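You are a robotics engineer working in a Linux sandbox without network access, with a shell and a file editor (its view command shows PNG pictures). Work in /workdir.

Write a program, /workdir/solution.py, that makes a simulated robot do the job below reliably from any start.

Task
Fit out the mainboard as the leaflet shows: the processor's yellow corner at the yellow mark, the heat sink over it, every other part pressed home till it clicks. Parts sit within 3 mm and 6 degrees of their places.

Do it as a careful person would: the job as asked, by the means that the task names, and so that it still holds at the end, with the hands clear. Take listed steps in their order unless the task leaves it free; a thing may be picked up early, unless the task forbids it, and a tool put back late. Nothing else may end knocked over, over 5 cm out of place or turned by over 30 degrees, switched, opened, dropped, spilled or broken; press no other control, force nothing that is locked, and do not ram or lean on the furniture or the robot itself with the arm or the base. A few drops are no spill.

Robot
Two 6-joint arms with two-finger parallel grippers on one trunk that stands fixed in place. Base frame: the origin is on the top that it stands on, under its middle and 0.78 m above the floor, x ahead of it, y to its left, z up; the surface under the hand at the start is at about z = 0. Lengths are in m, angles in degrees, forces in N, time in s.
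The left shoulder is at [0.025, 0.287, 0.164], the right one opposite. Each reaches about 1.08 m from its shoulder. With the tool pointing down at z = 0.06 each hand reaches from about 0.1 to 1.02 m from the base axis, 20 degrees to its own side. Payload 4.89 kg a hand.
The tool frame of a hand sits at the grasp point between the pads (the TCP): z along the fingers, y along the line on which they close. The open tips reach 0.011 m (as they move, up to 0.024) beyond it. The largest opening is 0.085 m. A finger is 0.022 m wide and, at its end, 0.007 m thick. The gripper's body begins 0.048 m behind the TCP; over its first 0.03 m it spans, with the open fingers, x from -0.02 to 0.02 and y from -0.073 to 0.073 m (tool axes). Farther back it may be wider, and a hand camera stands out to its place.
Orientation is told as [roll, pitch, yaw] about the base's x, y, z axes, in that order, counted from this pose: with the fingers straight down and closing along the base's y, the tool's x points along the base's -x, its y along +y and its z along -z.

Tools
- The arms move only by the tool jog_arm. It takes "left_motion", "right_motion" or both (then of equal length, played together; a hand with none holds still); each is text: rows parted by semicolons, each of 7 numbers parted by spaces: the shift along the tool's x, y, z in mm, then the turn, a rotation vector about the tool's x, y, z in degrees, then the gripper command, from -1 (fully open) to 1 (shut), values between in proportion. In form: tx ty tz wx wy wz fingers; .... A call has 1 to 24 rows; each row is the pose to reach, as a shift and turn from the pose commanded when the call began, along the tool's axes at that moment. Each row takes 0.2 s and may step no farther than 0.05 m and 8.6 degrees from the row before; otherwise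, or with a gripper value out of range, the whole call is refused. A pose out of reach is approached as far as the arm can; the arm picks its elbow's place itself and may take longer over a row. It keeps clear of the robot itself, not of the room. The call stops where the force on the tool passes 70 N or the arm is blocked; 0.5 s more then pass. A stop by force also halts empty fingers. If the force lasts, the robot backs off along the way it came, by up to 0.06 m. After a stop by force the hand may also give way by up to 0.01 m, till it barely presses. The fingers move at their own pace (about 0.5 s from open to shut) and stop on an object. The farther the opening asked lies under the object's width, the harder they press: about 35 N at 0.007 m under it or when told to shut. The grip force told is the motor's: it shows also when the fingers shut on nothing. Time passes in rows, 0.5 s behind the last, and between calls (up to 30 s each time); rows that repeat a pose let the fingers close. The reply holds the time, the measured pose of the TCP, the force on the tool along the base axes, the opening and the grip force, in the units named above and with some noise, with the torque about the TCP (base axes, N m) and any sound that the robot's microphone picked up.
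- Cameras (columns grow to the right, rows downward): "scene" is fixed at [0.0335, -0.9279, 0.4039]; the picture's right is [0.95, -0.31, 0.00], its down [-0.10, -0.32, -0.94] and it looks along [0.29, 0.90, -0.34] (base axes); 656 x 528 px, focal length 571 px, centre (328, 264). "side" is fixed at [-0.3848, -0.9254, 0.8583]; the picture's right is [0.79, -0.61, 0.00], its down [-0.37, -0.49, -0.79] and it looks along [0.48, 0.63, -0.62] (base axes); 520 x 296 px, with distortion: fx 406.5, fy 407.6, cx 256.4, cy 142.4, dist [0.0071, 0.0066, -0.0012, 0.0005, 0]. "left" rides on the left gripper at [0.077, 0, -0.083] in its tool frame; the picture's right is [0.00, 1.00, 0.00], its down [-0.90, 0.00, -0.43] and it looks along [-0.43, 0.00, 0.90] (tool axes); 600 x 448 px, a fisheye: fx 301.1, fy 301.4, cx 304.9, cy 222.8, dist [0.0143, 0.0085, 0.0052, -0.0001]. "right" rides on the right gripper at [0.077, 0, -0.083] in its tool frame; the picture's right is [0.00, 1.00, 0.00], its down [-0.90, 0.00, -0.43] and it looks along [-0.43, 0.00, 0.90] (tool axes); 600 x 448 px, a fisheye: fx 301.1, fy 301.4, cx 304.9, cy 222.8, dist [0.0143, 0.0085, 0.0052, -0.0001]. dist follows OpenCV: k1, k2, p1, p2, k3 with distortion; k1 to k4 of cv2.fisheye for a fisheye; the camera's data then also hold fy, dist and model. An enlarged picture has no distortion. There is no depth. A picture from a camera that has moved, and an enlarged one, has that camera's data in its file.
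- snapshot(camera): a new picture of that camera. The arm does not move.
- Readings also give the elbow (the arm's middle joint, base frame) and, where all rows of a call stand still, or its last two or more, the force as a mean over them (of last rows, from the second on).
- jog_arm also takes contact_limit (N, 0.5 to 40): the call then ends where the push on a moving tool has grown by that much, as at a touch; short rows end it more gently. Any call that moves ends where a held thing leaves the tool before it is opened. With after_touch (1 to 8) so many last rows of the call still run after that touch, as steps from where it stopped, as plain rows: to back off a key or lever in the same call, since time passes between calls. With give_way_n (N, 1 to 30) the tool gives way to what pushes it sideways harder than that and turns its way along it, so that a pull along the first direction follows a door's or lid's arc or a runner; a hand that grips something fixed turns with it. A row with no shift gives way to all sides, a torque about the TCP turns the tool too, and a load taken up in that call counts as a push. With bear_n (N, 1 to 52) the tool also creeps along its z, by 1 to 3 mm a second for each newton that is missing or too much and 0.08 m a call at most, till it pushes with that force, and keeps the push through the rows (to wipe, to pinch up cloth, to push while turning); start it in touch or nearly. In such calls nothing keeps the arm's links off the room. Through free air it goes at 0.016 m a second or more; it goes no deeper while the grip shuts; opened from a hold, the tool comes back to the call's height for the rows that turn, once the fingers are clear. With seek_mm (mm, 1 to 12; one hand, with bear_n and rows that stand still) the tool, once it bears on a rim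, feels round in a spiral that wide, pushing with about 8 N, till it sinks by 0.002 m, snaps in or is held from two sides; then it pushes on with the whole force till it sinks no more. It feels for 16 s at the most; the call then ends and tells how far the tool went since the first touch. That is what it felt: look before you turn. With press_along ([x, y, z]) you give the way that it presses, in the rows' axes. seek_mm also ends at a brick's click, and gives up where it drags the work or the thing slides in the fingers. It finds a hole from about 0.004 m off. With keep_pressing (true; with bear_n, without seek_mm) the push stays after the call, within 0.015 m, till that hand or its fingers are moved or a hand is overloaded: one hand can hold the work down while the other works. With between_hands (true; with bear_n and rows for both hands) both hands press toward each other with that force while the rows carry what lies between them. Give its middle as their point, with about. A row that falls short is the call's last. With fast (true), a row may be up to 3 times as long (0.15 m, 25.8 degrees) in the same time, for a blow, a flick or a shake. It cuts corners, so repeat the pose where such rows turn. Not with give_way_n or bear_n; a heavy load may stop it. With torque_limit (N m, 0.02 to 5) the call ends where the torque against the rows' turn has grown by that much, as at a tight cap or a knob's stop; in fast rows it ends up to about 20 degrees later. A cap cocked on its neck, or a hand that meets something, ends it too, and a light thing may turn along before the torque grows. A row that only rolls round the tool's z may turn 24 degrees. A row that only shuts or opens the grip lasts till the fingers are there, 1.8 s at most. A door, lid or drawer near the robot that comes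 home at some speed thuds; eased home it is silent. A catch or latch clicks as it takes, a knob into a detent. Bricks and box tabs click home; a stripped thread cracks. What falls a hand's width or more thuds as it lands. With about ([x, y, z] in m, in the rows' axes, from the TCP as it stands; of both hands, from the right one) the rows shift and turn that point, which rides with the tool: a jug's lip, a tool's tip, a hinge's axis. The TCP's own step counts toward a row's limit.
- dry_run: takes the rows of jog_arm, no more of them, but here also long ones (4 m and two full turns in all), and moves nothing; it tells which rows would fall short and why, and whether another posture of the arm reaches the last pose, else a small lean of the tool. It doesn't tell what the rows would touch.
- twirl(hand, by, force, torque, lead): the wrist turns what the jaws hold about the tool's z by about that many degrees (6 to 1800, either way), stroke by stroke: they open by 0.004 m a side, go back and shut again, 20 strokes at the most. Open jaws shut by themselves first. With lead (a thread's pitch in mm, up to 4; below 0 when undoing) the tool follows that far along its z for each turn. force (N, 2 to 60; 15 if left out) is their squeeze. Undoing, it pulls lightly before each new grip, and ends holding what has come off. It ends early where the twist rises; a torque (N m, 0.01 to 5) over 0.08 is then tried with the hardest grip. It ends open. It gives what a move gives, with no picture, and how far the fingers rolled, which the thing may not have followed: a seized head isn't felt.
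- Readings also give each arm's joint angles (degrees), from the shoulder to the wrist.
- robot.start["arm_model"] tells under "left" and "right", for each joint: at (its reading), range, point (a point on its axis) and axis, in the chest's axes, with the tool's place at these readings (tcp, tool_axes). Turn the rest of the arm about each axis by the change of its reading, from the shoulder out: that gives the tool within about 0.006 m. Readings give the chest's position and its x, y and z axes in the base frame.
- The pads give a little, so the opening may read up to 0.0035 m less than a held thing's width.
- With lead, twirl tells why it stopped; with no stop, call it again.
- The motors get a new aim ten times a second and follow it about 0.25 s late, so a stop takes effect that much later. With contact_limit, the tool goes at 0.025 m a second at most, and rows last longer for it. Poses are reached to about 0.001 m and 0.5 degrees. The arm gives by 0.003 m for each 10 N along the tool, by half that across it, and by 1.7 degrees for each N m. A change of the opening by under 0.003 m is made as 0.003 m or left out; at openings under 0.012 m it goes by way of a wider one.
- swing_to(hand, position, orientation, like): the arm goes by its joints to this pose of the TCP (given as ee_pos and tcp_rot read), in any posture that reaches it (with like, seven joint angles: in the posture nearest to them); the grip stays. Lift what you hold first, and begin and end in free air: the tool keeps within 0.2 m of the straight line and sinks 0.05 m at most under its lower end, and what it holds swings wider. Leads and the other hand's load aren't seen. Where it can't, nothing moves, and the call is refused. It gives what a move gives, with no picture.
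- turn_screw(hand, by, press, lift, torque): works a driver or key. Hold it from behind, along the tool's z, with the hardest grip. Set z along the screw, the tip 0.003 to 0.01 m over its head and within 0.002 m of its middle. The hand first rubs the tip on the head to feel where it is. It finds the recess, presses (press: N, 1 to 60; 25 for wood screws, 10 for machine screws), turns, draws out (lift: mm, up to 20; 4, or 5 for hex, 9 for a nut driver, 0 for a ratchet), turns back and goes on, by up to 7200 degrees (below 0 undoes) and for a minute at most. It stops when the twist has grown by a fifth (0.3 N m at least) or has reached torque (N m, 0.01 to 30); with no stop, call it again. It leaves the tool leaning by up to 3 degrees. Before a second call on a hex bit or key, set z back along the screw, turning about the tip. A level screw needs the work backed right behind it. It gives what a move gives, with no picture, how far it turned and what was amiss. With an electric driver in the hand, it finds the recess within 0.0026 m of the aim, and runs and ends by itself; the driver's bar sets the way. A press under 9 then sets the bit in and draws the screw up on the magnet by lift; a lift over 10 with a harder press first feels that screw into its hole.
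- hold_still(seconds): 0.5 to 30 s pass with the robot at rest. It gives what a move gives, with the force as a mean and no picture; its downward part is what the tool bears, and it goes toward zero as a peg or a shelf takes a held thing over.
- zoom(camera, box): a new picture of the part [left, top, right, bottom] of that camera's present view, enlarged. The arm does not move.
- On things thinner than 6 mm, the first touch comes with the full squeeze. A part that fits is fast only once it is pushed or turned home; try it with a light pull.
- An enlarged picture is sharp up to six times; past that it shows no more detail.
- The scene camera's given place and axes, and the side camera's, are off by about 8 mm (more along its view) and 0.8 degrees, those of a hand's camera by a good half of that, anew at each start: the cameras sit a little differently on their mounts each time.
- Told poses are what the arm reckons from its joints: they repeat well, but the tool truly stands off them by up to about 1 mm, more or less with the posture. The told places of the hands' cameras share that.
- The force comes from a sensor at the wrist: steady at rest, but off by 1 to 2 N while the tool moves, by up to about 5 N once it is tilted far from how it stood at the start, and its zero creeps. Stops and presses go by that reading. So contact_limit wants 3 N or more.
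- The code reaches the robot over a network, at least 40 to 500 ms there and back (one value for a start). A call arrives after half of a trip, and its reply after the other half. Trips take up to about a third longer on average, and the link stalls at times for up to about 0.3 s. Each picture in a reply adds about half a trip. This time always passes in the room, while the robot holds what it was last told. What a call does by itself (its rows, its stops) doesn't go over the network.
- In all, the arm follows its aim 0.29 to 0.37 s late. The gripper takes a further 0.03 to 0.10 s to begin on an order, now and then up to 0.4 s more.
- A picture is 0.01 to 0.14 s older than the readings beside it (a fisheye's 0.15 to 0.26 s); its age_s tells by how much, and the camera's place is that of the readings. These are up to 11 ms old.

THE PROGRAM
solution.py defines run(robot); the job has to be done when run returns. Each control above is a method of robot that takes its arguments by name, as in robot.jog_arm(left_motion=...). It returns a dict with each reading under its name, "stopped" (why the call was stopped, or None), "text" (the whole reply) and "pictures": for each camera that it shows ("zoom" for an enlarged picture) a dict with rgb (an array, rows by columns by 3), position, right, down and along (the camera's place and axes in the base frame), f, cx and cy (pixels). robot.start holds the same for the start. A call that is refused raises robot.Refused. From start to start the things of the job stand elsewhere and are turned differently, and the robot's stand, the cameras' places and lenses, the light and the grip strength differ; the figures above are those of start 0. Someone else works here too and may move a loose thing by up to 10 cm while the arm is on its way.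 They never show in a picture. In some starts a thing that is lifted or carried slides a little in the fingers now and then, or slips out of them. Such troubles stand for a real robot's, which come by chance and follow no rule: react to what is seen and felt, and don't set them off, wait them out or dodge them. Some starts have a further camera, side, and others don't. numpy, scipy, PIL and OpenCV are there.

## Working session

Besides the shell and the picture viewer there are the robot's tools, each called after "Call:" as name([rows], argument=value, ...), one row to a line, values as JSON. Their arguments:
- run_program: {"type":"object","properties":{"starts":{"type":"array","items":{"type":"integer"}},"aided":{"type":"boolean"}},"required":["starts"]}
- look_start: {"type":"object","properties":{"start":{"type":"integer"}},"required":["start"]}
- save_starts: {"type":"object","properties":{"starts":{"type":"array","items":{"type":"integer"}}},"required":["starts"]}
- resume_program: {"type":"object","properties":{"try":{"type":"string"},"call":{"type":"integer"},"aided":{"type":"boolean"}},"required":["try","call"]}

Start 0 reads:
clock: 0.0
left_ee_pos: [0.5394, 0.1546, 0.3038]
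left_tcp_rot: [0.0, 0.0, 0.0]
left_wrist_force: [0.0, 0.0, 0.0]
left_wrist_torque: [0.0, 0.0, 0.0]
left_width: 0.0851
left_gripper_force: 0.0
left_joint angles: [14.8, 5.6, 0.0, 90.4, 96.0, 90.0, 14.8]
left_elbow: [0.0979, 0.403, 0.5872]
right_ee_pos: [0.4716, -0.3043, 0.2975]
right_tcp_rot: [0.0, 0.0, 0.0]
right_wrist_force: [0.0, 0.0, 0.0]
right_wrist_torque: [0.0, 0.0, 0.0]
right_width: 0.0851
right_gripper_force: 0.1
right_joint angles: [-2.6, -11.4, 0.0, 107.4, 96.0, 90.0, -2.6]
right_elbow: [-0.0239, -0.409, 0.5808]
chest position: [0.0001, -0.0, 0.164]
chest axes: [[1.0, 0.0, 0.0], [0.0, 1.0, 0.0], [0.0, 0.0, 1.0]]
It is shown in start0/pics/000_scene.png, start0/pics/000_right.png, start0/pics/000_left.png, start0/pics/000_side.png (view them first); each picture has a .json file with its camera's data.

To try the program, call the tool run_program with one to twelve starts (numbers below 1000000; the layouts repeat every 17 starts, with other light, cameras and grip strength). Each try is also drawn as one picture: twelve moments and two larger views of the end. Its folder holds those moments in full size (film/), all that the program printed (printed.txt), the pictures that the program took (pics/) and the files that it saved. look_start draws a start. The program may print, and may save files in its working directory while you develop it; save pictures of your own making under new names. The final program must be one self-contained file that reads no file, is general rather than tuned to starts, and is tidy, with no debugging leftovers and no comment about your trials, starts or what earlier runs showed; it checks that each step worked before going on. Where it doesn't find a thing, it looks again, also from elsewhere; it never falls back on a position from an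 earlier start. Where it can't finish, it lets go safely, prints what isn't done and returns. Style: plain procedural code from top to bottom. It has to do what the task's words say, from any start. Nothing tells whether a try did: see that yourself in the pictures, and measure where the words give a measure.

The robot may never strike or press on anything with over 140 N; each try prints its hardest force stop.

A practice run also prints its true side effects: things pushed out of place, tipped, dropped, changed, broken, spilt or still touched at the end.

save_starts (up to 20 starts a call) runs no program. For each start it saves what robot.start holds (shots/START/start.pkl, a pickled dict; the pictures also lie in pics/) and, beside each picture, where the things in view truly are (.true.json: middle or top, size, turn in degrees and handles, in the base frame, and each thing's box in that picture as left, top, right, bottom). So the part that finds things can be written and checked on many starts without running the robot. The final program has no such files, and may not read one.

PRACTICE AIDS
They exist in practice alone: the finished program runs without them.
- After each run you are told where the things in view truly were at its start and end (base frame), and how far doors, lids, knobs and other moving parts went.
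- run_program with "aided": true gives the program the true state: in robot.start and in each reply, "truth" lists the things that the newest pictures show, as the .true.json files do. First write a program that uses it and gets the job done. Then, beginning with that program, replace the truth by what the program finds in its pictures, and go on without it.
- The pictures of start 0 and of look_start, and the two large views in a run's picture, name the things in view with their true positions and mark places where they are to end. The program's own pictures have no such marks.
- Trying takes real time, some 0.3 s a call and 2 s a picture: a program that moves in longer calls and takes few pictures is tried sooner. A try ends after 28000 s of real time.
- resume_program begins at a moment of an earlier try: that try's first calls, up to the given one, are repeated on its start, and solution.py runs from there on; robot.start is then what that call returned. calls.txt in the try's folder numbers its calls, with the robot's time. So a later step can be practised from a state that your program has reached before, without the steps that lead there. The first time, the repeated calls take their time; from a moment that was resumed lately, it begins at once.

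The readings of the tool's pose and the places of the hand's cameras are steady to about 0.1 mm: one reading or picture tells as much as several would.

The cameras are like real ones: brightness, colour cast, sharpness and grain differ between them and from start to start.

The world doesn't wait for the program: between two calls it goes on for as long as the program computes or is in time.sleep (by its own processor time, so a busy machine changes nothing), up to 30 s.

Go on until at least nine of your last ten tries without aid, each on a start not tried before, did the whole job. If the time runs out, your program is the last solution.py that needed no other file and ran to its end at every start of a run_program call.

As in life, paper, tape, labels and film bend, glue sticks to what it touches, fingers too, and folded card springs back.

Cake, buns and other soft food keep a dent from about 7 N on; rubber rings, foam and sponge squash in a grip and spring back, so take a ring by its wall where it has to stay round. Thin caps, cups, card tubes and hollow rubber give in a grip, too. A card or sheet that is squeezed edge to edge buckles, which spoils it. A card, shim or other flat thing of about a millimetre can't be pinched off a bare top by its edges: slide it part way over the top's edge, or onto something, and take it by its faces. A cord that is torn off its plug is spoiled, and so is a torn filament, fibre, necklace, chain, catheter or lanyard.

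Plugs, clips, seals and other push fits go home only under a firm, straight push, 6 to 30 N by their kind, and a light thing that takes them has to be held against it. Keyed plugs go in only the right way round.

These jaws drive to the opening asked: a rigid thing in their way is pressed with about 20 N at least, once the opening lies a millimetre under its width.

```bash
cd /workdir; ls -laR . | head -60; cat start0/pics/*.json
```

```text
.:
total 16
drwxr-xr-x  4 agent agent 4096 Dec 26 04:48 .
drwxr-xr-x 22 root  root  4096 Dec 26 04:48 ..
drwxr-xr-x  2 agent agent 4096 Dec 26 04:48 pics
drwxr-xr-x  3 agent agent 4096 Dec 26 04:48 start0

./pics:
total 8
drwxr-xr-x 2 agent agent 4096 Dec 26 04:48 .
drwxr-xr-x 4 agent agent 4096 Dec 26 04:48 ..

./start0:
total 12
drwxr-xr-x 3 agent agent 4096 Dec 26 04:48 .
drwxr-xr-x 4 agent agent 4096 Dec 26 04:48 ..
drwxr-xr-x 2 agent agent 4096 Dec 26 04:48 pics

./start0/pics:
total 1664
drwxr-xr-x 2 agent agent   4096 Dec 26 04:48 .
drwxr-xr-x 3 agent agent   4096 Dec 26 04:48 ..
-rw-r--r-- 1 agent agent    270 Jan  1  1970 000_left.json
-rw-r--r-- 1 agent agent 464059 Jan  1  1970 000_left.png
-rw-r--r-- 1 agent agent    272 Jan  1  1970 000_right.json
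-rw-r--r-- 1 agent agent 416022 Jan  1  1970 000_right.png
-rw-r--r-- 1 agent agent    198 Jan  1  1970 000_scene.json
-rw-r--r-- 1 agent agent 543392 Jan  1  1970 000_scene.png
-rw-r--r-- 1 agent agent    278 Jan  1  1970 000_side.json
-rw-r--r-- 1 agent agent 247946 Jan  1  1970 000_side.png
{"position": [0.4619, 0.155, 0.3862], "right": [0.001, 1.0, -0.0006], "down": [0.9033, -0.0007, 0.4292], "along": [0.4292, -0.001, -0.9033], "f": 301.1, "cx": 304.9, "cy": 222.8, "fy": 301.4, "dist": [0.0143, 0.0085, 0.0052, -0.0001], "model": "fisheye", "age_s": 0.243}{"position": [0.3942, -0.3032, 0.3797], "right": [0.0014, 1.0, -0.0003], "down": [0.903, -0.0012, 0.4296], "along": [0.4296, -0.0008, -0.903], "f": 301.1, "cx": 304.9, "cy": 222.8, "fy": 301.4, "dist": [0.0143, 0.0085, 0.0052, -0.0001], "model": "fisheye", "age_s": 0.177}{"position": [0.0335, -0.9279, 0.4039], "right": [0.9517, -0.307, 0.0], "down": [-0.1043, -0.3233, -0.9405], "along": [0.2888, 0.8951, -0.3397], "f": 570.6, "cx": 328.0, "cy": 264.0, "age_s": 0.023}{"position": [-0.3848, -0.9254, 0.8583], "right": [0.7948, -0.6069, 0.0], "down": [-0.3747, -0.4907, -0.7867], "along": [0.4774, 0.6252, -0.6174], "f": 406.5, "cx": 256.4, "cy": 142.4, "fy": 407.6, "dist": [0.0071, 0.0066, -0.0012, 0.0005, 0], "model": "radial", "age_s": 0.041}
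```

View /workdir/start0/pics/000_scene.png

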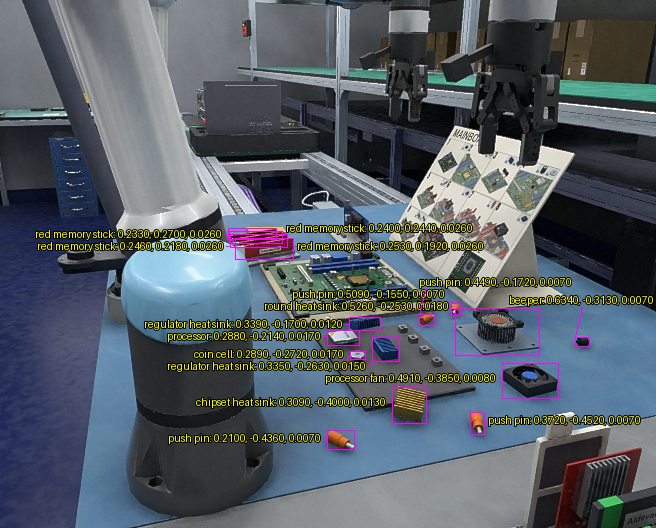

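View /workdir/start0/pics/000_right.png

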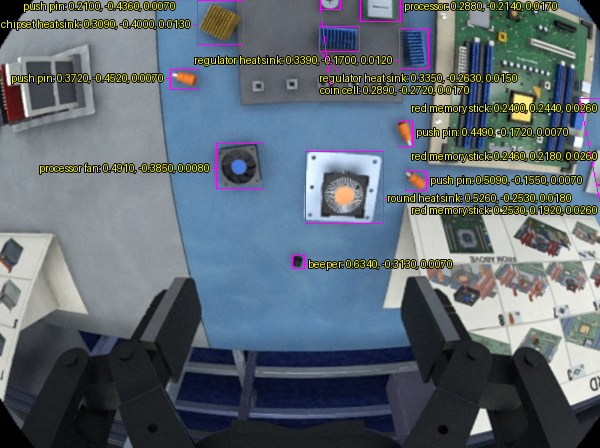

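View /workdir/start0/pics/000_left.png

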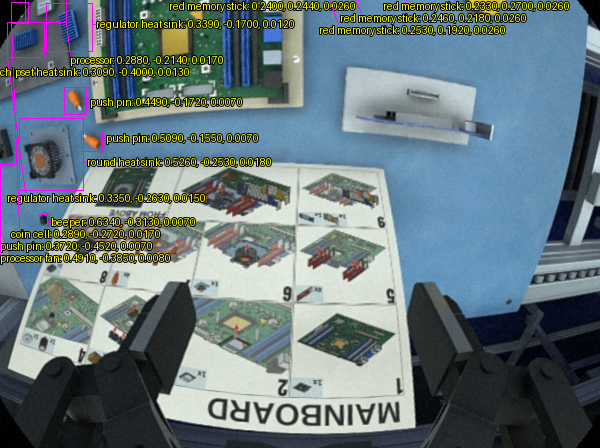

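View /workdir/start0/pics/000_side.png

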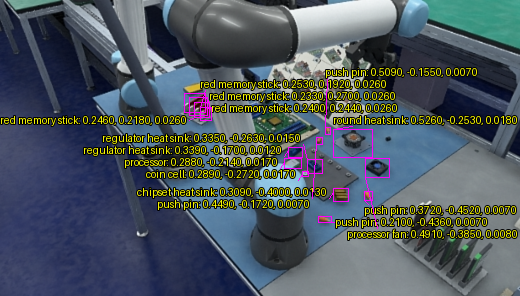

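Call:
save_starts(starts=[0,1,2,3,4,5,6,7,8,9,10,11,12,13,14,15,16])

```text
shots/0: start.pkl, pics/000_scene.true.json, pics/000_right.true.json, pics/000_left.true.json, pics/000_side.true.json
shots/1: start.pkl, pics/000_scene.true.json, pics/000_right.true.json, pics/000_left.true.json, pics/000_side.true.json
shots/2: start.pkl, pics/000_scene.true.json, pics/000_right.true.json, pics/000_left.true.json, pics/000_side.true.json
shots/3: start.pkl, pics/000_scene.true.json, pics/000_right.true.json, pics/000_left.true.json, pics/000_side.true.json
shots/4: start.pkl, pics/000_scene.true.json, pics/000_right.true.json, pics/000_left.true.json, pics/000_side.true.json
shots/5: start.pkl, pics/000_scene.true.json, pics/000_right.true.json, pics/000_left.true.json, pics/000_side.true.json
shots/6: start.pkl, pics/000_scene.true.json, pics/000_right.true.json, pics/000_left.true.json, pics/000_side.true.json
shots/7: start.pkl, pics/000_scene.true.json, pics/000_right.true.json, pics/000_left.true.json, pics/000_side.true.json
shots/8: start.pkl, pics/000_scene.true.json, pics/000_right.true.json, pics/000_left.true.json, pics/000_side.true.json
shots/9: start.pkl, pics/000_scene.true.json, pics/000_right.true.json, pics/000_left.true.json, pics/000_side.true.json
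shots/10: start.pkl, pics/000_scene.true.json, pics/000_right.true.json, pics/000_left.true.json, pics/000_side.true.json
shots/11: start.pkl, pics/000_scene.true.json, pics/000_right.true.json, pics/000_left.true.json, pics/000_side.true.json
shots/12: start.pkl, pics/000_scene.true.json, pics/000_right.true.json, pics/000_left.true.json, pics/000_side.true.json
shots/13: start.pkl, pics/000_scene.true.json, pics/000_right.true.json, pics/000_left.true.json, pics/000_side.true.json
shots/14: start.pkl, pics/000_scene.true.json, pics/000_right.true.json, pics/000_left.true.json, pics/000_side.true.json
shots/15: start.pkl, pics/000_scene.true.json, pics/000_right.true.json, pics/000_left.true.json, pics/000_side.true.json
shots/16: start.pkl, pics/000_scene.true.json, pics/000_right.true.json, pics/000_left.true.json, pics/000_side.true.json
```

```bash
cd /workdir; nproc; free -g; python3 -c "import cv2,scipy,numpy,sys;print(cv2.__version__,scipy.__version__,numpy.__version__,sys.version)"; pip list 2>/dev/null
```

```text
2
               total        used        free      shared  buff/cache   available
Mem:               3           0           3           0           0           3
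Swap:              0           0           0
4.12.0 1.16.1 2.3.5 3.13.15 (main, Aug  5 2026, 12:25:43) [GCC 15.3.0]
```

```bash
cd /workdir; ls -R shots/0; cat shots/0/pics/000_scene.true.json | python3 -m json.tool --compact | head -c 9000; echo; python3 -c "
import pickle
d=pickle.load(open('shots/0/start.pkl','rb'))
for k,v in d.items():
    if k=='pictures':
        for c,p in v.items(): print(c,{a:(b if a!='rgb' else b.shape) for a,b in p.items()})
    else: print(k,repr(v)[:3000])
"
```

```text
shots/0:
pics
start.pkl

shots/0/pics:
000_left.json
000_left.png
000_left.true.json
000_right.json
000_right.png
000_right.true.json
000_scene.json
000_scene.png
000_scene.true.json
000_side.json
000_side.png
000_side.true.json
{"time_s":0.0,"things":[{"name":"processor","centre":[0.288,-0.214,0.017],"size":[0.038,0.038,0.004],"yaw":-89.0,"tilt":0,"foot_top_z":[0.015,0.02],"box":[327,330,359,345]},{"name":"round heat sink","centre":[0.526,-0.253,0.018],"size":[0.096,0.096,0.035],"yaw":-93.0,"tilt":0,"foot_top_z":[0.0,0.035],"box":[455,308,539,355]},{"name":"chipset heat sink","centre":[0.309,-0.4,0.013],"size":[0.034,0.034,0.018],"yaw":-123.0,"tilt":11,"foot_top_z":[0.0,0.027],"box":[392,387,426,423]},{"name":"regulator heat sink","centre":[0.339,-0.17,0.012],"size":[0.042,0.014,0.024],"yaw":10.0,"tilt":71,"foot_top_z":[0.0,0.023],"box":[349,317,380,330]},{"name":"regulator heat sink","centre":[0.335,-0.263,0.015],"size":[0.042,0.014,0.024],"yaw":88.0,"tilt":90,"foot_top_z":[0.008,0.022],"box":[372,337,399,361]},{"name":"coin cell","centre":[0.289,-0.272,0.017],"size":[0.02,0.02,0.003],"yaw":-89.0,"tilt":0,"foot_top_z":[0.015,0.018],"box":[350,351,365,359]},{"name":"beeper","centre":[0.634,-0.313,0.007],"size":[0.014,0.014,0.018],"yaw":167.0,"tilt":90,"foot_top_z":[0.0,0.014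],"box":[575,337,589,346]},{"name":"red memory stick","centre":[0.233,0.27,0.026],"size":[0.005,0.133,0.036],"yaw":-76.0,"tilt":0,"foot_top_z":[0.008,0.044],"box":[228,228,276,239]},{"name":"red memory stick","centre":[0.24,0.244,0.026],"size":[0.005,0.133,0.036],"yaw":-76.0,"tilt":0,"foot_top_z":[0.008,0.044],"box":[229,231,282,243]},{"name":"red memory stick","centre":[0.246,0.218,0.026],"size":[0.005,0.133,0.036],"yaw":-76.0,"tilt":0,"foot_top_z":[0.008,0.044],"box":[230,234,287,247]},{"name":"red memory stick","centre":[0.253,0.192,0.026],"size":[0.005,0.133,0.036],"yaw":-76.0,"tilt":0,"foot_top_z":[0.008,0.044],"box":[235,238,293,259]},{"name":"push pin","centre":[0.372,-0.452,0.007],"size":[0.014,0.014,0.032],"yaw":-112.0,"tilt":90,"foot_top_z":[0.0,0.014],"box":[470,412,484,434]},{"name":"push pin","centre":[0.21,-0.436,0.007],"size":[0.014,0.014,0.032],"yaw":-57.0,"tilt":90,"foot_top_z":[0.0,0.014],"box":[327,430,354,449]},{"name":"push pin","centre":[0.509,-0.155,0.007],"size":[0.014,0.014,0.032],"yaw":-125.0,"tilt":90,"foot_top_z":[0.0,0.014],"box":[451,303,460,315]},{"name":"push pin","centre":[0.449,-0.172,0.007],"size":[0.014,0.014,0.032],"yaw":117.0,"tilt":90,"foot_top_z":[-0.002,0.015],"box":[419,314,434,325]},{"name":"processor fan","centre":[0.491,-0.385,0.008],"size":[0.05,0.05,0.015],"yaw":95.0,"tilt":0,"foot_top_z":[0.0,0.015],"box":[502,363,558,398]}]}

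stopped None
text 'clock: 0.0\nleft_ee_pos: [0.5394, 0.1546, 0.3038]\nleft_tcp_rot: [0.0, 0.0, 0.0]\nleft_wrist_force: [0.0, 0.0, 0.0]\nleft_wrist_torque: [0.0, 0.0, 0.0]\nleft_width: 0.0851\nleft_gripper_force: 0.0\nleft_joint angles: [14.8, 5.6, 0.0, 90.4, 96.0, 90.0, 14.8]\nleft_elbow: [0.0979, 0.403, 0.5872]\nright_ee_pos: [0.4716, -0.3043, 0.2975]\nright_tcp_rot: [0.0, 0.0, 0.0]\nright_wrist_force: [0.0, 0.0, 0.0]\nright_wrist_torque: [0.0, 0.0, 0.0]\nright_width: 0.0851\nright_gripper_force: 0.1\nright_joint angles: [-2.6, -11.4, 0.0, 107.4, 96.0, 90.0, -2.6]\nright_elbow: [-0.0239, -0.409, 0.5808]\nchest position: [0.0001, -0.0, 0.164]\nchest axes: [[1.0, 0.0, 0.0], [0.0, 1.0, 0.0], [0.0, 0.0, 1.0]]'
clock 0.0
left_ee_pos [0.5394, 0.1546, 0.3038]
left_tcp_rot [0.0, 0.0, 0.0]
left_wrist_force [0.0, 0.0, 0.0]
left_wrist_torque [0.0, 0.0, 0.0]
left_width 0.0851
left_gripper_force 0.0
left_joint angles [14.8, 5.6, 0.0, 90.4, 96.0, 90.0, 14.8]
left_elbow [0.0979, 0.403, 0.5872]
right_ee_pos [0.4716, -0.3043, 0.2975]
right_tcp_rot [0.0, 0.0, 0.0]
right_wrist_force [0.0, 0.0, 0.0]
right_wrist_torque [0.0, 0.0, 0.0]
right_width 0.0851
right_gripper_force 0.1
right_joint angles [-2.6, -11.4, 0.0, 107.4, 96.0, 90.0, -2.6]
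right_elbow [-0.0239, -0.409, 0.5808]
chest position [0.0001, -0.0, 0.164]
chest axes [[1.0, 0.0, 0.0], [0.0, 1.0, 0.0], [0.0, 0.0, 1.0]]
scene {'position': array([ 0.0335, -0.9279,  0.4039]), 'right': array([ 0.9517, -0.307 ,  0.    ]), 'down': array([-0.1043, -0.3233, -0.9405]), 'along': array([ 0.2888,  0.8951, -0.3397]), 'f': 570.6, 'cx': 328.0, 'cy': 264.0, 'age_s': 0.023, 'rgb': (528, 656, 3)}
right {'position': array([ 0.3942, -0.3032,  0.3797]), 'right': array([ 1.4e-03,  1.0e+00, -3.0e-04]), 'down': array([ 0.903 , -0.0012,  0.4296]), 'along': array([ 4.296e-01, -8.000e-04, -9.030e-01]), 'f': 301.1, 'cx': 304.9, 'cy': 222.8, 'fy': 301.4, 'dist': array([ 0.0143,  0.0085,  0.0052, -0.0001]), 'model': 'fisheye', 'age_s': 0.177, 'rgb': (448, 600, 3)}
left {'position': array([0.4619, 0.155 , 0.3862]), 'right': array([ 1.e-03,  1.e+00, -6.e-04]), 'down': array([ 9.033e-01, -7.000e-04,  4.292e-01]), 'along': array([ 0.4292, -0.001 , -0.9033]), 'f': 301.1, 'cx': 304.9, 'cy': 222.8, 'fy': 301.4, 'dist': array([ 0.0143,  0.0085,  0.0052, -0.0001]), 'model': 'fisheye', 'age_s': 0.243, 'rgb': (448, 600, 3)}
side {'position': array([-0.3848, -0.9254,  0.8583]), 'right': array([ 0.7948, -0.6069,  0.    ]), 'down': array([-0.3747, -0.4907, -0.7867]), 'along': array([ 0.4774,  0.6252, -0.6174]), 'f': 406.5, 'cx': 256.4, 'cy': 142.4, 'fy': 407.6, 'dist': array([ 0.0071,  0.0066, -0.0012,  0.0005,  0.    ]), 'model': 'radial', 'age_s': 0.041, 'rgb': (296, 520, 3)}
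arm_model {'left': {'at': [14.81, 5.6, 0.0, 90.45, 96.05, 89.98, 14.82], 'range': [[-170.0, 170.0], [-95.0, 112.0], [0.0, 0.0], [2.0, 164.0], [-66.0, 273.0], [-170.0, 170.0], [-175.0, 175.0]], 'point': [[0.06, 0.42, 0.0], [0.0247, 0.2866, 0.0], [0.0247, 0.2866, 0.0], [0.0983, 0.4026, 0.423], [0.4752, 0.303, 0.3817], [0.4427, 0.1802, 0.3817], [0.5394, 0.1546, 0.2817]], 'axis': [[0.0, 0.0, -1.0], [0.2556, 0.9668, 0.0], [0.0, 0.0, 0.0], [0.2556, 0.9668, 0.0], [-0.2556, -0.9668, 0.0], [0.9668, -0.2556, -0.0001], [0.0001, 0.0003, 1.0]], 'slides': [False, False, False, False, False, False, False], 'tcp': [0.5394, 0.1546, 0.1396], 'tool_axes': [[-1.0, -0.0002, 0.0001], [-0.0002, 1.0, -0.0003], [-0.0001, -0.0003, -1.0]]}, 'right': {'at': [-2.57, -11.41, 0.0, 107.42, 96.01, 89.99, -2.56], 'range': [[-170.0, 170.0], [-95.0, 112.0], [0.0, 0.0], [2.0, 164.0], [-66.0, 273.0], [-170.0, 170.0], [-175.0, 175.0]], 'point': [[0.06, -0.42, 0.0], [0.0662, -0.2821, 0.0], [0.0662, -0.2821, 0.0], [-0.0237, -0.4092, 0.4166], [0.3658, -0.4267, 0.3756], [0.3715, -0.2999, 0.3756], [0.4714, -0.3043, 0.2756]], 'axis': [[0.0, 0.0, 1.0], [0.0449, 0.999, 0.0], [0.0, 0.0, 0.0], [0.0449, 0.999, 0.0], [-0.0449, -0.999, 0.0], [-0.999, 0.0449, 0.0001], [-0.0001, 0.0001, -1.0]], 'slides': [False, False, False, False, False, False, False], 'tcp': [0.4714, -0.3043, 0.1335], 'tool_axes': [[-1.0, 0.0002, 0.0001], [0.0002, 1.0, 0.0001], [-0.0001, 0.0001, -1.0]]}}
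```

```bash
cd /workdir; mkdir -p v; cat > mont.py <<'E'
import pickle,cv2,numpy as np,sys
for g,ss in enumerate([(0,1,2),(3,4,5),(6,7,8),(9,10,11),(12,13,14),(15,16)]):
    rows=[]
    for s in ss:
        d=pickle.load(open(f'shots/{s}/start.pkl','rb'))['pictures']
        r=[]
        for c in ('scene','right','left'):
            im=d[c]['rgb'][:,:,::-1]
            im=cv2.resize(im,(int(im.shape[1]*448/im.shape[0]),448))
            r.append(im)
        r=np.hstack(r)
        cv2.putText(r,str(s),(5,30),0,1,(0,0,255),2)
        rows.append(r)
    w=max(r.shape[1] for r in rows)
    rows=[np.pad(r,((0,0),(0,w-r.shape[1]),(0,0))) for r in rows]
    cv2.imwrite(f'v/m{g}.png',np.vstack(rows))
E
python3 mont.py
python3 - <<'E'
import json,glob,pickle
for s in range(17):
    th={}
    for f in glob.glob(f'shots/{s}/pics/*.true.json'):
        j=json.load(open(f))
        for k in j:
            if k not in('time_s','things'): print(k,j[k])
        for t in j['things']:
            th[(t['name'],tuple(t['centre']))]=t
    d=pickle.load(open(f'shots/{s}/start.pkl','rb'))
    print('==',s,d['left_ee_pos'],d['right_ee_pos'],d['chest position'],list(d['pictures']),[ (p['rgb'].shape,p['f']) for p in d['pictures'].values()])
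    if s<4:
      for k,t in sorted(th.items()): print('  ',{a:b for a,b in t.items() if a!='box'})
    else:
      import collections
      print(dict(collections.Counter(k[0] for k in th)))
E
```

```text
== 0 [0.5394, 0.1546, 0.3038] [0.4716, -0.3043, 0.2975] [0.0001, -0.0, 0.164] ['scene', 'right', 'left', 'side'] [((528, 656, 3), 570.6), ((448, 600, 3), 301.1), ((448, 600, 3), 301.1), ((296, 520, 3), 406.5)]
   {'name': 'beeper', 'centre': [0.634, -0.313, 0.007], 'size': [0.014, 0.014, 0.018], 'yaw': 167.0, 'tilt': 90, 'foot_top_z': [0.0, 0.014]}
   {'name': 'chipset heat sink', 'centre': [0.309, -0.4, 0.013], 'size': [0.034, 0.034, 0.018], 'yaw': -123.0, 'tilt': 11, 'foot_top_z': [0.0, 0.027]}
   {'name': 'coin cell', 'centre': [0.289, -0.272, 0.017], 'size': [0.02, 0.02, 0.003], 'yaw': -89.0, 'tilt': 0, 'foot_top_z': [0.015, 0.018]}
   {'name': 'processor', 'centre': [0.288, -0.214, 0.017], 'size': [0.038, 0.038, 0.004], 'yaw': -89.0, 'tilt': 0, 'foot_top_z': [0.015, 0.02]}
   {'name': 'processor fan', 'centre': [0.491, -0.385, 0.008], 'size': [0.05, 0.05, 0.015], 'yaw': 95.0, 'tilt': 0, 'foot_top_z': [0.0, 0.015]}
   {'name': 'push pin', 'centre': [0.21, -0.436, 0.007], 'size': [0.014, 0.014, 0.032], 'yaw': -57.0, 'tilt': 90, 'foot_top_z': [0.0, 0.014]}
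   {'name': 'push pin', 'centre': [0.372, -0.452, 0.007], 'size': [0.014, 0.014, 0.032], 'yaw': -112.0, 'tilt': 90, 'foot_top_z': [0.0, 0.014]}
   {'name': 'push pin', 'centre': [0.449, -0.172, 0.007], 'size': [0.014, 0.014, 0.032], 'yaw': 117.0, 'tilt': 90, 'foot_top_z': [-0.002, 0.015]}
   {'name': 'push pin', 'centre': [0.509, -0.155, 0.007], 'size': [0.014, 0.014, 0.032], 'yaw': -125.0, 'tilt': 90, 'foot_top_z': [0.0, 0.014]}
   {'name': 'red memory stick', 'centre': [0.233, 0.27, 0.026], 'size': [0.005, 0.133, 0.036], 'yaw': -76.0, 'tilt': 0, 'foot_top_z': [0.008, 0.044]}
   {'name': 'red memory stick', 'centre': [0.24, 0.244, 0.026], 'size': [0.005, 0.133, 0.036], 'yaw': -76.0, 'tilt': 0, 'foot_top_z': [0.008, 0.044]}
   {'name': 'red memory stick', 'centre': [0.246, 0.218, 0.026], 'size': [0.005, 0.133, 0.036], 'yaw': -76.0, 'tilt': 0, 'foot_top_z': [0.008, 0.044]}
   {'name': 'red memory stick', 'centre': [0.253, 0.192, 0.026], 'size': [0.005, 0.133, 0.036], 'yaw': -76.0, 'tilt': 0, 'foot_top_z': [0.008, 0.044]}
   {'name': 'regulator heat sink', 'centre': [0.335, -0.263, 0.015], 'size': [0.042, 0.014, 0.024], 'yaw': 88.0, 'tilt': 90, 'foot_top_z': [0.008, 0.022]}
   {'name': 'regulator heat sink', 'centre': [0.339, -0.17, 0.012], 'size': [0.042, 0.014, 0.024], 'yaw': 10.0, 'tilt': 71, 'foot_top_z': [0.0, 0.023]}
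   {'name': 'round heat sink', 'centre': [0.526, -0.253, 0.018], 'size': [0.096, 0.096, 0.035], 'yaw': -93.0, 'tilt': 0, 'foot_top_z': [0.0, 0.035]}
== 1 [0.5384, 0.2854, 0.2599] [0.5393, -0.1548, 0.2553] [-0.0002, 0.0001, 0.1641] ['scene', 'right', 'left', 'side'] [((528, 656, 3), 658.6), ((448, 600, 3), 301.1), ((448, 600, 3), 301.1), ((296, 520, 3), 406.5)]
   {'name': 'beeper', 'centre': [0.214, -0.201, 0.007], 'size': [0.014, 0.014, 0.018], 'yaw': 176.0, 'tilt': 90, 'foot_top_z': [0.0, 0.014]}
   {'name': 'chipset heat sink', 'centre': [0.149, -0.237, 0.009], 'size': [0.034, 0.034, 0.018], 'yaw': 21.0, 'tilt': 0, 'foot_top_z': [0.0, 0.018]}
   {'name': 'coin cell', 'centre': [0.28, -0.28, 0.017], 'size': [0.02, 0.02, 0.003], 'yaw': -90.0, 'tilt': 0, 'foot_top_z': [0.015, 0.018]}
   {'name': 'processor', 'centre': [0.28, -0.222, 0.017], 'size': [0.038, 0.038, 0.004], 'yaw': -90.0, 'tilt': 0, 'foot_top_z': [0.015, 0.02]}
   {'name': 'processor fan', 'centre': [0.554, -0.406, 0.008], 'size': [0.05, 0.05, 0.015], 'yaw': 171.0, 'tilt': 0, 'foot_top_z': [0.0, 0.015]}
   {'name': 'push pin', 'centre': [0.197, -0.07, 0.007], 'size': [0.014, 0.014, 0.032], 'yaw': -100.0, 'tilt': 90, 'foot_top_z': [0.0, 0.014]}
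   {'name': 'push pin', 'centre': [0.374, -0.466, 0.007], 'size': [0.014, 0.014, 0.032], 'yaw': 137.0, 'tilt': 90, 'foot_top_z': [0.0, 0.014]}
   {'name': 'push pin', 'centre': [0.53, -0.039, 0.007], 'size': [0.014, 0.014, 0.032], 'yaw': 118.0, 'tilt': 90, 'foot_top_z': [0.0, 0.014]}
   {'name': 'push pin', 'centre': [0.531, 0.076, 0.007], 'size': [0.014, 0.014, 0.032], 'yaw': -17.0, 'tilt': 90, 'foot_top_z': [0.0, 0.014]}
   {'name': 'red memory stick', 'centre': [0.327, 0.203, 0.026], 'size': [0.005, 0.133, 0.036], 'yaw': -94.0, 'tilt': 0, 'foot_top_z': [0.008, 0.044]}
   {'name': 'red memory stick', 'centre': [0.329, 0.23, 0.026], 'size': [0.005, 0.133, 0.036], 'yaw': -94.0, 'tilt': 0, 'foot_top_z': [0.008, 0.044]}
   {'name': 'red memory stick', 'centre': [0.331, 0.257, 0.026], 'size': [0.005, 0.133, 0.036], 'yaw': -94.0, 'tilt': 0, 'foot_top_z': [0.008, 0.044]}
   {'name': 'red memory stick', 'centre': [0.333, 0.284, 0.026], 'size': [0.005, 0.133, 0.036], 'yaw': -94.0, 'tilt': 0, 'foot_top_z': [0.008, 0.044]}
   {'name': 'regulator heat sink', 'centre': [0.361, -0.356, 0.015], 'size': [0.042, 0.014, 0.024], 'yaw': -135.0, 'tilt': 90, 'foot_top_z': [0.008, 0.022]}
   {'name': 'regulator heat sink', 'centre': [0.378, -0.187, 0.014], 'size': [0.042, 0.014, 0.024], 'yaw': -28.0, 'tilt': 71, 'foot_top_z': [0.0, 0.029]}
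   {'name': 'round heat sink', 'centre': [0.48, -0.25, 0.018], 'size': [0.096, 0.096, 0.035], 'yaw': -84.0, 'tilt': 0, 'foot_top_z': [0.0, 0.035]}
== 2 [0.5265, 0.1941, 0.3234] [0.6213, -0.4095, 0.2932] [0.0, -0.0001, 0.164] ['scene', 'right', 'left', 'side'] [((528, 656, 3), 517.2), ((448, 600, 3), 301.1), ((448, 600, 3), 301.1), ((296, 520, 3), 317.6)]
   {'name': 'beeper', 'centre': [0.528, -0.127, 0.007], 'size': [0.014, 0.014, 0.018], 'yaw': 13.0, 'tilt': 90, 'foot_top_z': [0.0, 0.014]}
   {'name': 'chipset heat sink', 'centre': [0.28, -0.35, 0.017], 'size': [0.034, 0.034, 0.018], 'yaw': -90.0, 'tilt': 0, 'foot_top_z': [0.008, 0.026]}
   {'name': 'coin cell', 'centre': [0.28, -0.28, 0.017], 'size': [0.02, 0.02, 0.003], 'yaw': -90.0, 'tilt': 0, 'foot_top_z': [0.015, 0.018]}
   {'name': 'processor', 'centre': [0.28, -0.222, 0.017], 'size': [0.038, 0.038, 0.004], 'yaw': -90.0, 'tilt': 0, 'foot_top_z': [0.015, 0.02]}
   {'name': 'processor fan', 'centre': [0.642, -0.23, 0.008], 'size': [0.05, 0.05, 0.015], 'yaw': 23.0, 'tilt': 0, 'foot_top_z': [0.0, 0.015]}
   {'name': 'push pin', 'centre': [0.241, -0.137, 0.017], 'size': [0.014, 0.014, 0.032], 'yaw': 0.0, 'tilt': 90, 'foot_top_z': [0.01, 0.024]}
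   {'name': 'push pin', 'centre': [0.335, -0.428, 0.007], 'size': [0.014, 0.014, 0.032], 'yaw': 121.0, 'tilt': 90, 'foot_top_z': [0.0, 0.014]}
   {'name': 'push pin', 'centre': [0.43, -0.277, 0.007], 'size': [0.014, 0.014, 0.032], 'yaw': 177.0, 'tilt': 90, 'foot_top_z': [-0.002, 0.015]}
   {'name': 'push pin', 'centre': [0.577, -0.356, 0.007], 'size': [0.014, 0.014, 0.032], 'yaw': 169.0, 'tilt': 90, 'foot_top_z': [0.0, 0.014]}
   {'name': 'red memory stick', 'centre': [0.198, 0.268, 0.026], 'size': [0.005, 0.133, 0.036], 'yaw': -78.0, 'tilt': 0, 'foot_top_z': [0.008, 0.044]}
   {'name': 'red memory stick', 'centre': [0.204, 0.242, 0.026], 'size': [0.005, 0.133, 0.036], 'yaw': -78.0, 'tilt': 0, 'foot_top_z': [0.008, 0.044]}
   {'name': 'red memory stick', 'centre': [0.209, 0.215, 0.026], 'size': [0.005, 0.133, 0.036], 'yaw': -78.0, 'tilt': 0, 'foot_top_z': [0.008, 0.044]}
   {'name': 'red memory stick', 'centre': [0.215, 0.189, 0.026], 'size': [0.005, 0.133, 0.036], 'yaw': -78.0, 'tilt': 0, 'foot_top_z': [0.008, 0.044]}
   {'name': 'regulator heat sink', 'centre': [0.341, -0.176, 0.012], 'size': [0.042, 0.014, 0.024], 'yaw': -65.0, 'tilt': 85, 'foot_top_z': [0.0, 0.024]}
   {'name': 'regulator heat sink', 'centre': [0.423, -0.326, 0.011], 'size': [0.042, 0.014, 0.024], 'yaw': -163.0, 'tilt': 87, 'foot_top_z': [0.0, 0.023]}
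   {'name': 'round heat sink', 'centre': [0.485, -0.245, 0.018], 'size': [0.096, 0.096, 0.035], 'yaw': -90.0, 'tilt': 0, 'foot_top_z': [0.0, 0.035]}
== 3 [0.5602, 0.0409, 0.3088] [0.5747, -0.3658, 0.3016] [0.0001, 0.0, 0.1638] ['scene', 'right', 'left', 'side'] [((528, 656, 3), 582.2), ((448, 600, 3), 301.1), ((448, 600, 3), 301.1), ((296, 520, 3), 396.1)]
   {'name': 'beeper', 'centre': [0.167, -0.374, 0.007], 'size': [0.014, 0.014, 0.018], 'yaw': 23.0, 'tilt': 90, 'foot_top_z': [0.0, 0.014]}
   {'name': 'chipset heat sink', 'centre': [0.127, -0.291, 0.009], 'size': [0.034, 0.034, 0.018], 'yaw': 59.0, 'tilt': 0, 'foot_top_z': [0.0, 0.018]}
   {'name': 'coin cell', 'centre': [0.28, -0.33, 0.017], 'size': [0.02, 0.02, 0.003], 'yaw': -90.0, 'tilt': 0, 'foot_top_z': [0.015, 0.018]}
   {'name': 'processor', 'centre': [0.28, -0.272, 0.017], 'size': [0.038, 0.038, 0.004], 'yaw': -90.0, 'tilt': 0, 'foot_top_z': [0.015, 0.02]}
   {'name': 'processor fan', 'centre': [0.396, -0.514, 0.008], 'size': [0.05, 0.05, 0.015], 'yaw': -127.0, 'tilt': 0, 'foot_top_z': [0.0, 0.015]}
   {'name': 'push pin', 'centre': [0.212, -0.287, 0.007], 'size': [0.014, 0.014, 0.032], 'yaw': 150.0, 'tilt': 90, 'foot_top_z': [0.0, 0.014]}
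   {'name': 'push pin', 'centre': [0.334, -0.275, 0.015], 'size': [0.014, 0.014, 0.032], 'yaw': 115.0, 'tilt': 90, 'foot_top_z': [0.008, 0.022]}
   {'name': 'push pin', 'centre': [0.445, -0.415, 0.007], 'size': [0.014, 0.014, 0.032], 'yaw': 47.0, 'tilt': 90, 'foot_top_z': [0.0, 0.014]}
   {'name': 'push pin', 'centre': [0.521, -0.409, 0.007], 'size': [0.014, 0.014, 0.032], 'yaw': 104.0, 'tilt': 90, 'foot_top_z': [0.0, 0.014]}
   {'name': 'red memory stick', 'centre': [0.233, 0.239, 0.026], 'size': [0.005, 0.133, 0.036], 'yaw': -78.0, 'tilt': 0, 'foot_top_z': [0.008, 0.044]}
   {'name': 'red memory stick', 'centre': [0.239, 0.213, 0.026], 'size': [0.005, 0.133, 0.036], 'yaw': -78.0, 'tilt': 0, 'foot_top_z': [0.008, 0.044]}
   {'name': 'red memory stick', 'centre': [0.244, 0.186, 0.026], 'size': [0.005, 0.133, 0.036], 'yaw': -78.0, 'tilt': 0, 'foot_top_z': [0.008, 0.044]}
   {'name': 'red memory stick', 'centre': [0.249, 0.16, 0.026], 'size': [0.005, 0.133, 0.036], 'yaw': -78.0, 'tilt': 0, 'foot_top_z': [0.008, 0.044]}
   {'name': 'regulator heat sink', 'centre': [0.324, -0.223, 0.007], 'size': [0.042, 0.014, 0.024], 'yaw': -1.0, 'tilt': 90, 'foot_top_z': [0.0, 0.014]}
   {'name': 'regulator heat sink', 'centre': [0.331, -0.38, 0.02], 'size': [0.042, 0.014, 0.024], 'yaw': -90.0, 'tilt': 0, 'foot_top_z': [0.008, 0.032]}
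   {'name': 'round heat sink', 'centre': [0.504, -0.301, 0.018], 'size': [0.096, 0.096, 0.035], 'yaw': -54.0, 'tilt': 0, 'foot_top_z': [0.0, 0.035]}
== 4 [0.552, 0.0998, 0.2722] [0.525, -0.2893, 0.311] [0.0, 0.0, 0.1641] ['scene', 'right', 'left', 'side'] [((528, 656, 3), 617.5), ((448, 600, 3), 301.1), ((448, 600, 3), 301.1), ((296, 520, 3), 342.1)]
{'processor': 1, 'round heat sink': 1, 'chipset heat sink': 1, 'regulator heat sink': 2, 'coin cell': 1, 'beeper': 1, 'red memory stick': 4, 'push pin': 4, 'processor fan': 1}
== 5 [0.3872, -0.0311, 0.3443] [0.152, -0.7849, 0.3444] [0.0001, -0.0001, 0.164] ['scene', 'right', 'left', 'side'] [((528, 656, 3), 266.5), ((448, 600, 3), 301.1), ((448, 600, 3), 301.1), ((296, 520, 3), 368.7)]
{'processor': 1, 'round heat sink': 1, 'chipset heat sink': 1, 'regulator heat sink': 2, 'coin cell': 1, 'beeper': 1, 'red memory stick': 4, 'push pin': 4, 'processor fan': 1}
== 6 [0.5393, 0.1562, 0.3175] [0.5, -0.2552, 0.3364] [0.0001, -0.0001, 0.1642] ['scene', 'right', 'left', 'side'] [((528, 656, 3), 542.1), ((448, 600, 3), 301.1), ((448, 600, 3), 301.1), ((296, 520, 3), 406.5)]
{'processor': 1, 'round heat sink': 1, 'chipset heat sink': 1, 'regulator heat sink': 2, 'coin cell': 1, 'beeper': 1, 'red memory stick': 4, 'push pin': 4, 'processor fan': 1}
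== 7 [0.5864, 0.1397, 0.2616] [0.6379, -0.3902, 0.3027] [0.0, -0.0001, 0.1639] ['scene', 'right', 'left', 'side'] [((528, 656, 3), 543.7), ((448, 600, 3), 301.1), ((448, 600, 3), 301.1), ((296, 520, 3), 305.8)]
{'processor': 1, 'round heat sink': 1, 'chipset heat sink': 1, 'regulator heat sink': 2, 'coin cell': 1, 'beeper': 1, 'red memory stick': 4, 'push pin': 4, 'processor fan': 1}
== 8 [0.5492, 0.1193, 0.299] [0.4935, -0.3436, 0.3222] [0.0001, -0.0001, 0.1638] ['scene', 'right', 'left', 'side'] [((528, 656, 3), 608.3), ((448, 600, 3), 301.1), ((448, 600, 3), 301.1), ((296, 520, 3), 320.8)]
{'processor': 1, 'round heat sink': 1, 'chipset heat sink': 1, 'regulator heat sink': 2, 'coin cell': 1, 'beeper': 1, 'red memory stick': 4, 'push pin': 4, 'processor fan': 1}
== 9 [0.5948, 0.3039, 0.2588] [0.6481, -0.2531, 0.2507] [-0.0, 0.0001, 0.1641] ['scene', 'right', 'left', 'side'] [((528, 656, 3), 537.8), ((448, 600, 3), 301.1), ((448, 600, 3), 301.1), ((296, 520, 3), 406.5)]
{'processor': 1, 'round heat sink': 1, 'chipset heat sink': 1, 'regulator heat sink': 2, 'coin cell': 1, 'beeper': 1, 'red memory stick': 4, 'push pin': 4, 'processor fan': 1}
== 10 [0.5532, 0.0948, 0.299] [0.624, -0.2895, 0.3099] [-0.0001, 0.0, 0.164] ['scene', 'right', 'left', 'side'] [((528, 656, 3), 665.1), ((448, 600, 3), 301.1), ((448, 600, 3), 301.1), ((296, 520, 3), 395.0)]
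{'processor': 1, 'round heat sink': 1, 'chipset heat sink': 1, 'regulator heat sink': 2, 'coin cell': 1, 'beeper': 1, 'red memory stick': 4, 'push pin': 4, 'processor fan': 1}
== 11 [0.5262, 0.1933, 0.2977] [0.6612, -0.3623, 0.291] [0.0001, -0.0001, 0.1639] ['scene', 'right', 'left', 'side'] [((528, 656, 3), 594.2), ((448, 600, 3), 301.1), ((448, 600, 3), 301.1), ((296, 520, 3), 295.9)]
{'processor': 1, 'round heat sink': 1, 'chipset heat sink': 1, 'regulator heat sink': 2, 'coin cell': 1, 'beeper': 1, 'red memory stick': 4, 'push pin': 4, 'processor fan': 1}
== 12 [0.6123, 0.2847, 0.2466] [0.6467, -0.1844, 0.2536] [0.0002, -0.0, 0.164] ['scene', 'right', 'left', 'side'] [((528, 656, 3), 725.3), ((448, 600, 3), 301.1), ((448, 600, 3), 301.1), ((296, 520, 3), 406.5)]
{'processor': 1, 'round heat sink': 1, 'chipset heat sink': 1, 'regulator heat sink': 2, 'coin cell': 1, 'beeper': 1, 'red memory stick': 4, 'push pin': 4, 'processor fan': 1}
== 13 [0.5411, 0.1485, 0.305] [0.5861, -0.353, 0.3522] [-0.0003, -0.0001, 0.164] ['scene', 'right', 'left', 'side'] [((528, 656, 3), 666.3), ((448, 600, 3), 301.1), ((448, 600, 3), 301.1), ((296, 520, 3), 341.7)]
{'processor': 1, 'round heat sink': 1, 'chipset heat sink': 1, 'regulator heat sink': 2, 'coin cell': 1, 'beeper': 1, 'red memory stick': 4, 'push pin': 4, 'processor fan': 1}
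== 14 [0.6117, 0.1481, 0.2507] [0.6297, -0.4324, 0.327] [-0.0001, -0.0001, 0.1638] ['scene', 'right', 'left', 'side'] [((528, 656, 3), 710.7), ((448, 600, 3), 301.1), ((448, 600, 3), 301.1), ((296, 520, 3), 396.3)]
{'processor': 1, 'round heat sink': 1, 'chipset heat sink': 1, 'regulator heat sink': 2, 'coin cell': 1, 'beeper': 1, 'red memory stick': 4, 'push pin': 4, 'processor fan': 1}
== 15 [0.5453, 0.1321, 0.3019] [0.503, -0.375, 0.3063] [0.0001, 0.0, 0.164] ['scene', 'right', 'left', 'side'] [((528, 656, 3), 555.6), ((448, 600, 3), 301.1), ((448, 600, 3), 301.1), ((296, 520, 3), 406.5)]
{'processor': 1, 'round heat sink': 1, 'chipset heat sink': 1, 'regulator heat sink': 2, 'coin cell': 1, 'beeper': 1, 'red memory stick': 4, 'push pin': 4, 'processor fan': 1}
== 16 [0.4681, 0.0785, 0.3534] [0.4426, -0.3457, 0.3489] [-0.0, -0.0002, 0.1641] ['scene', 'right', 'left', 'side'] [((528, 656, 3), 503.7), ((448, 600, 3), 301.1), ((448, 600, 3), 301.1), ((296, 520, 3), 393.9)]
{'processor': 1, 'round heat sink': 1, 'chipset heat sink': 1, 'regulator heat sink': 2, 'coin cell': 1, 'beeper': 1, 'red memory stick': 4, 'push pin': 4, 'processor fan': 1}
```

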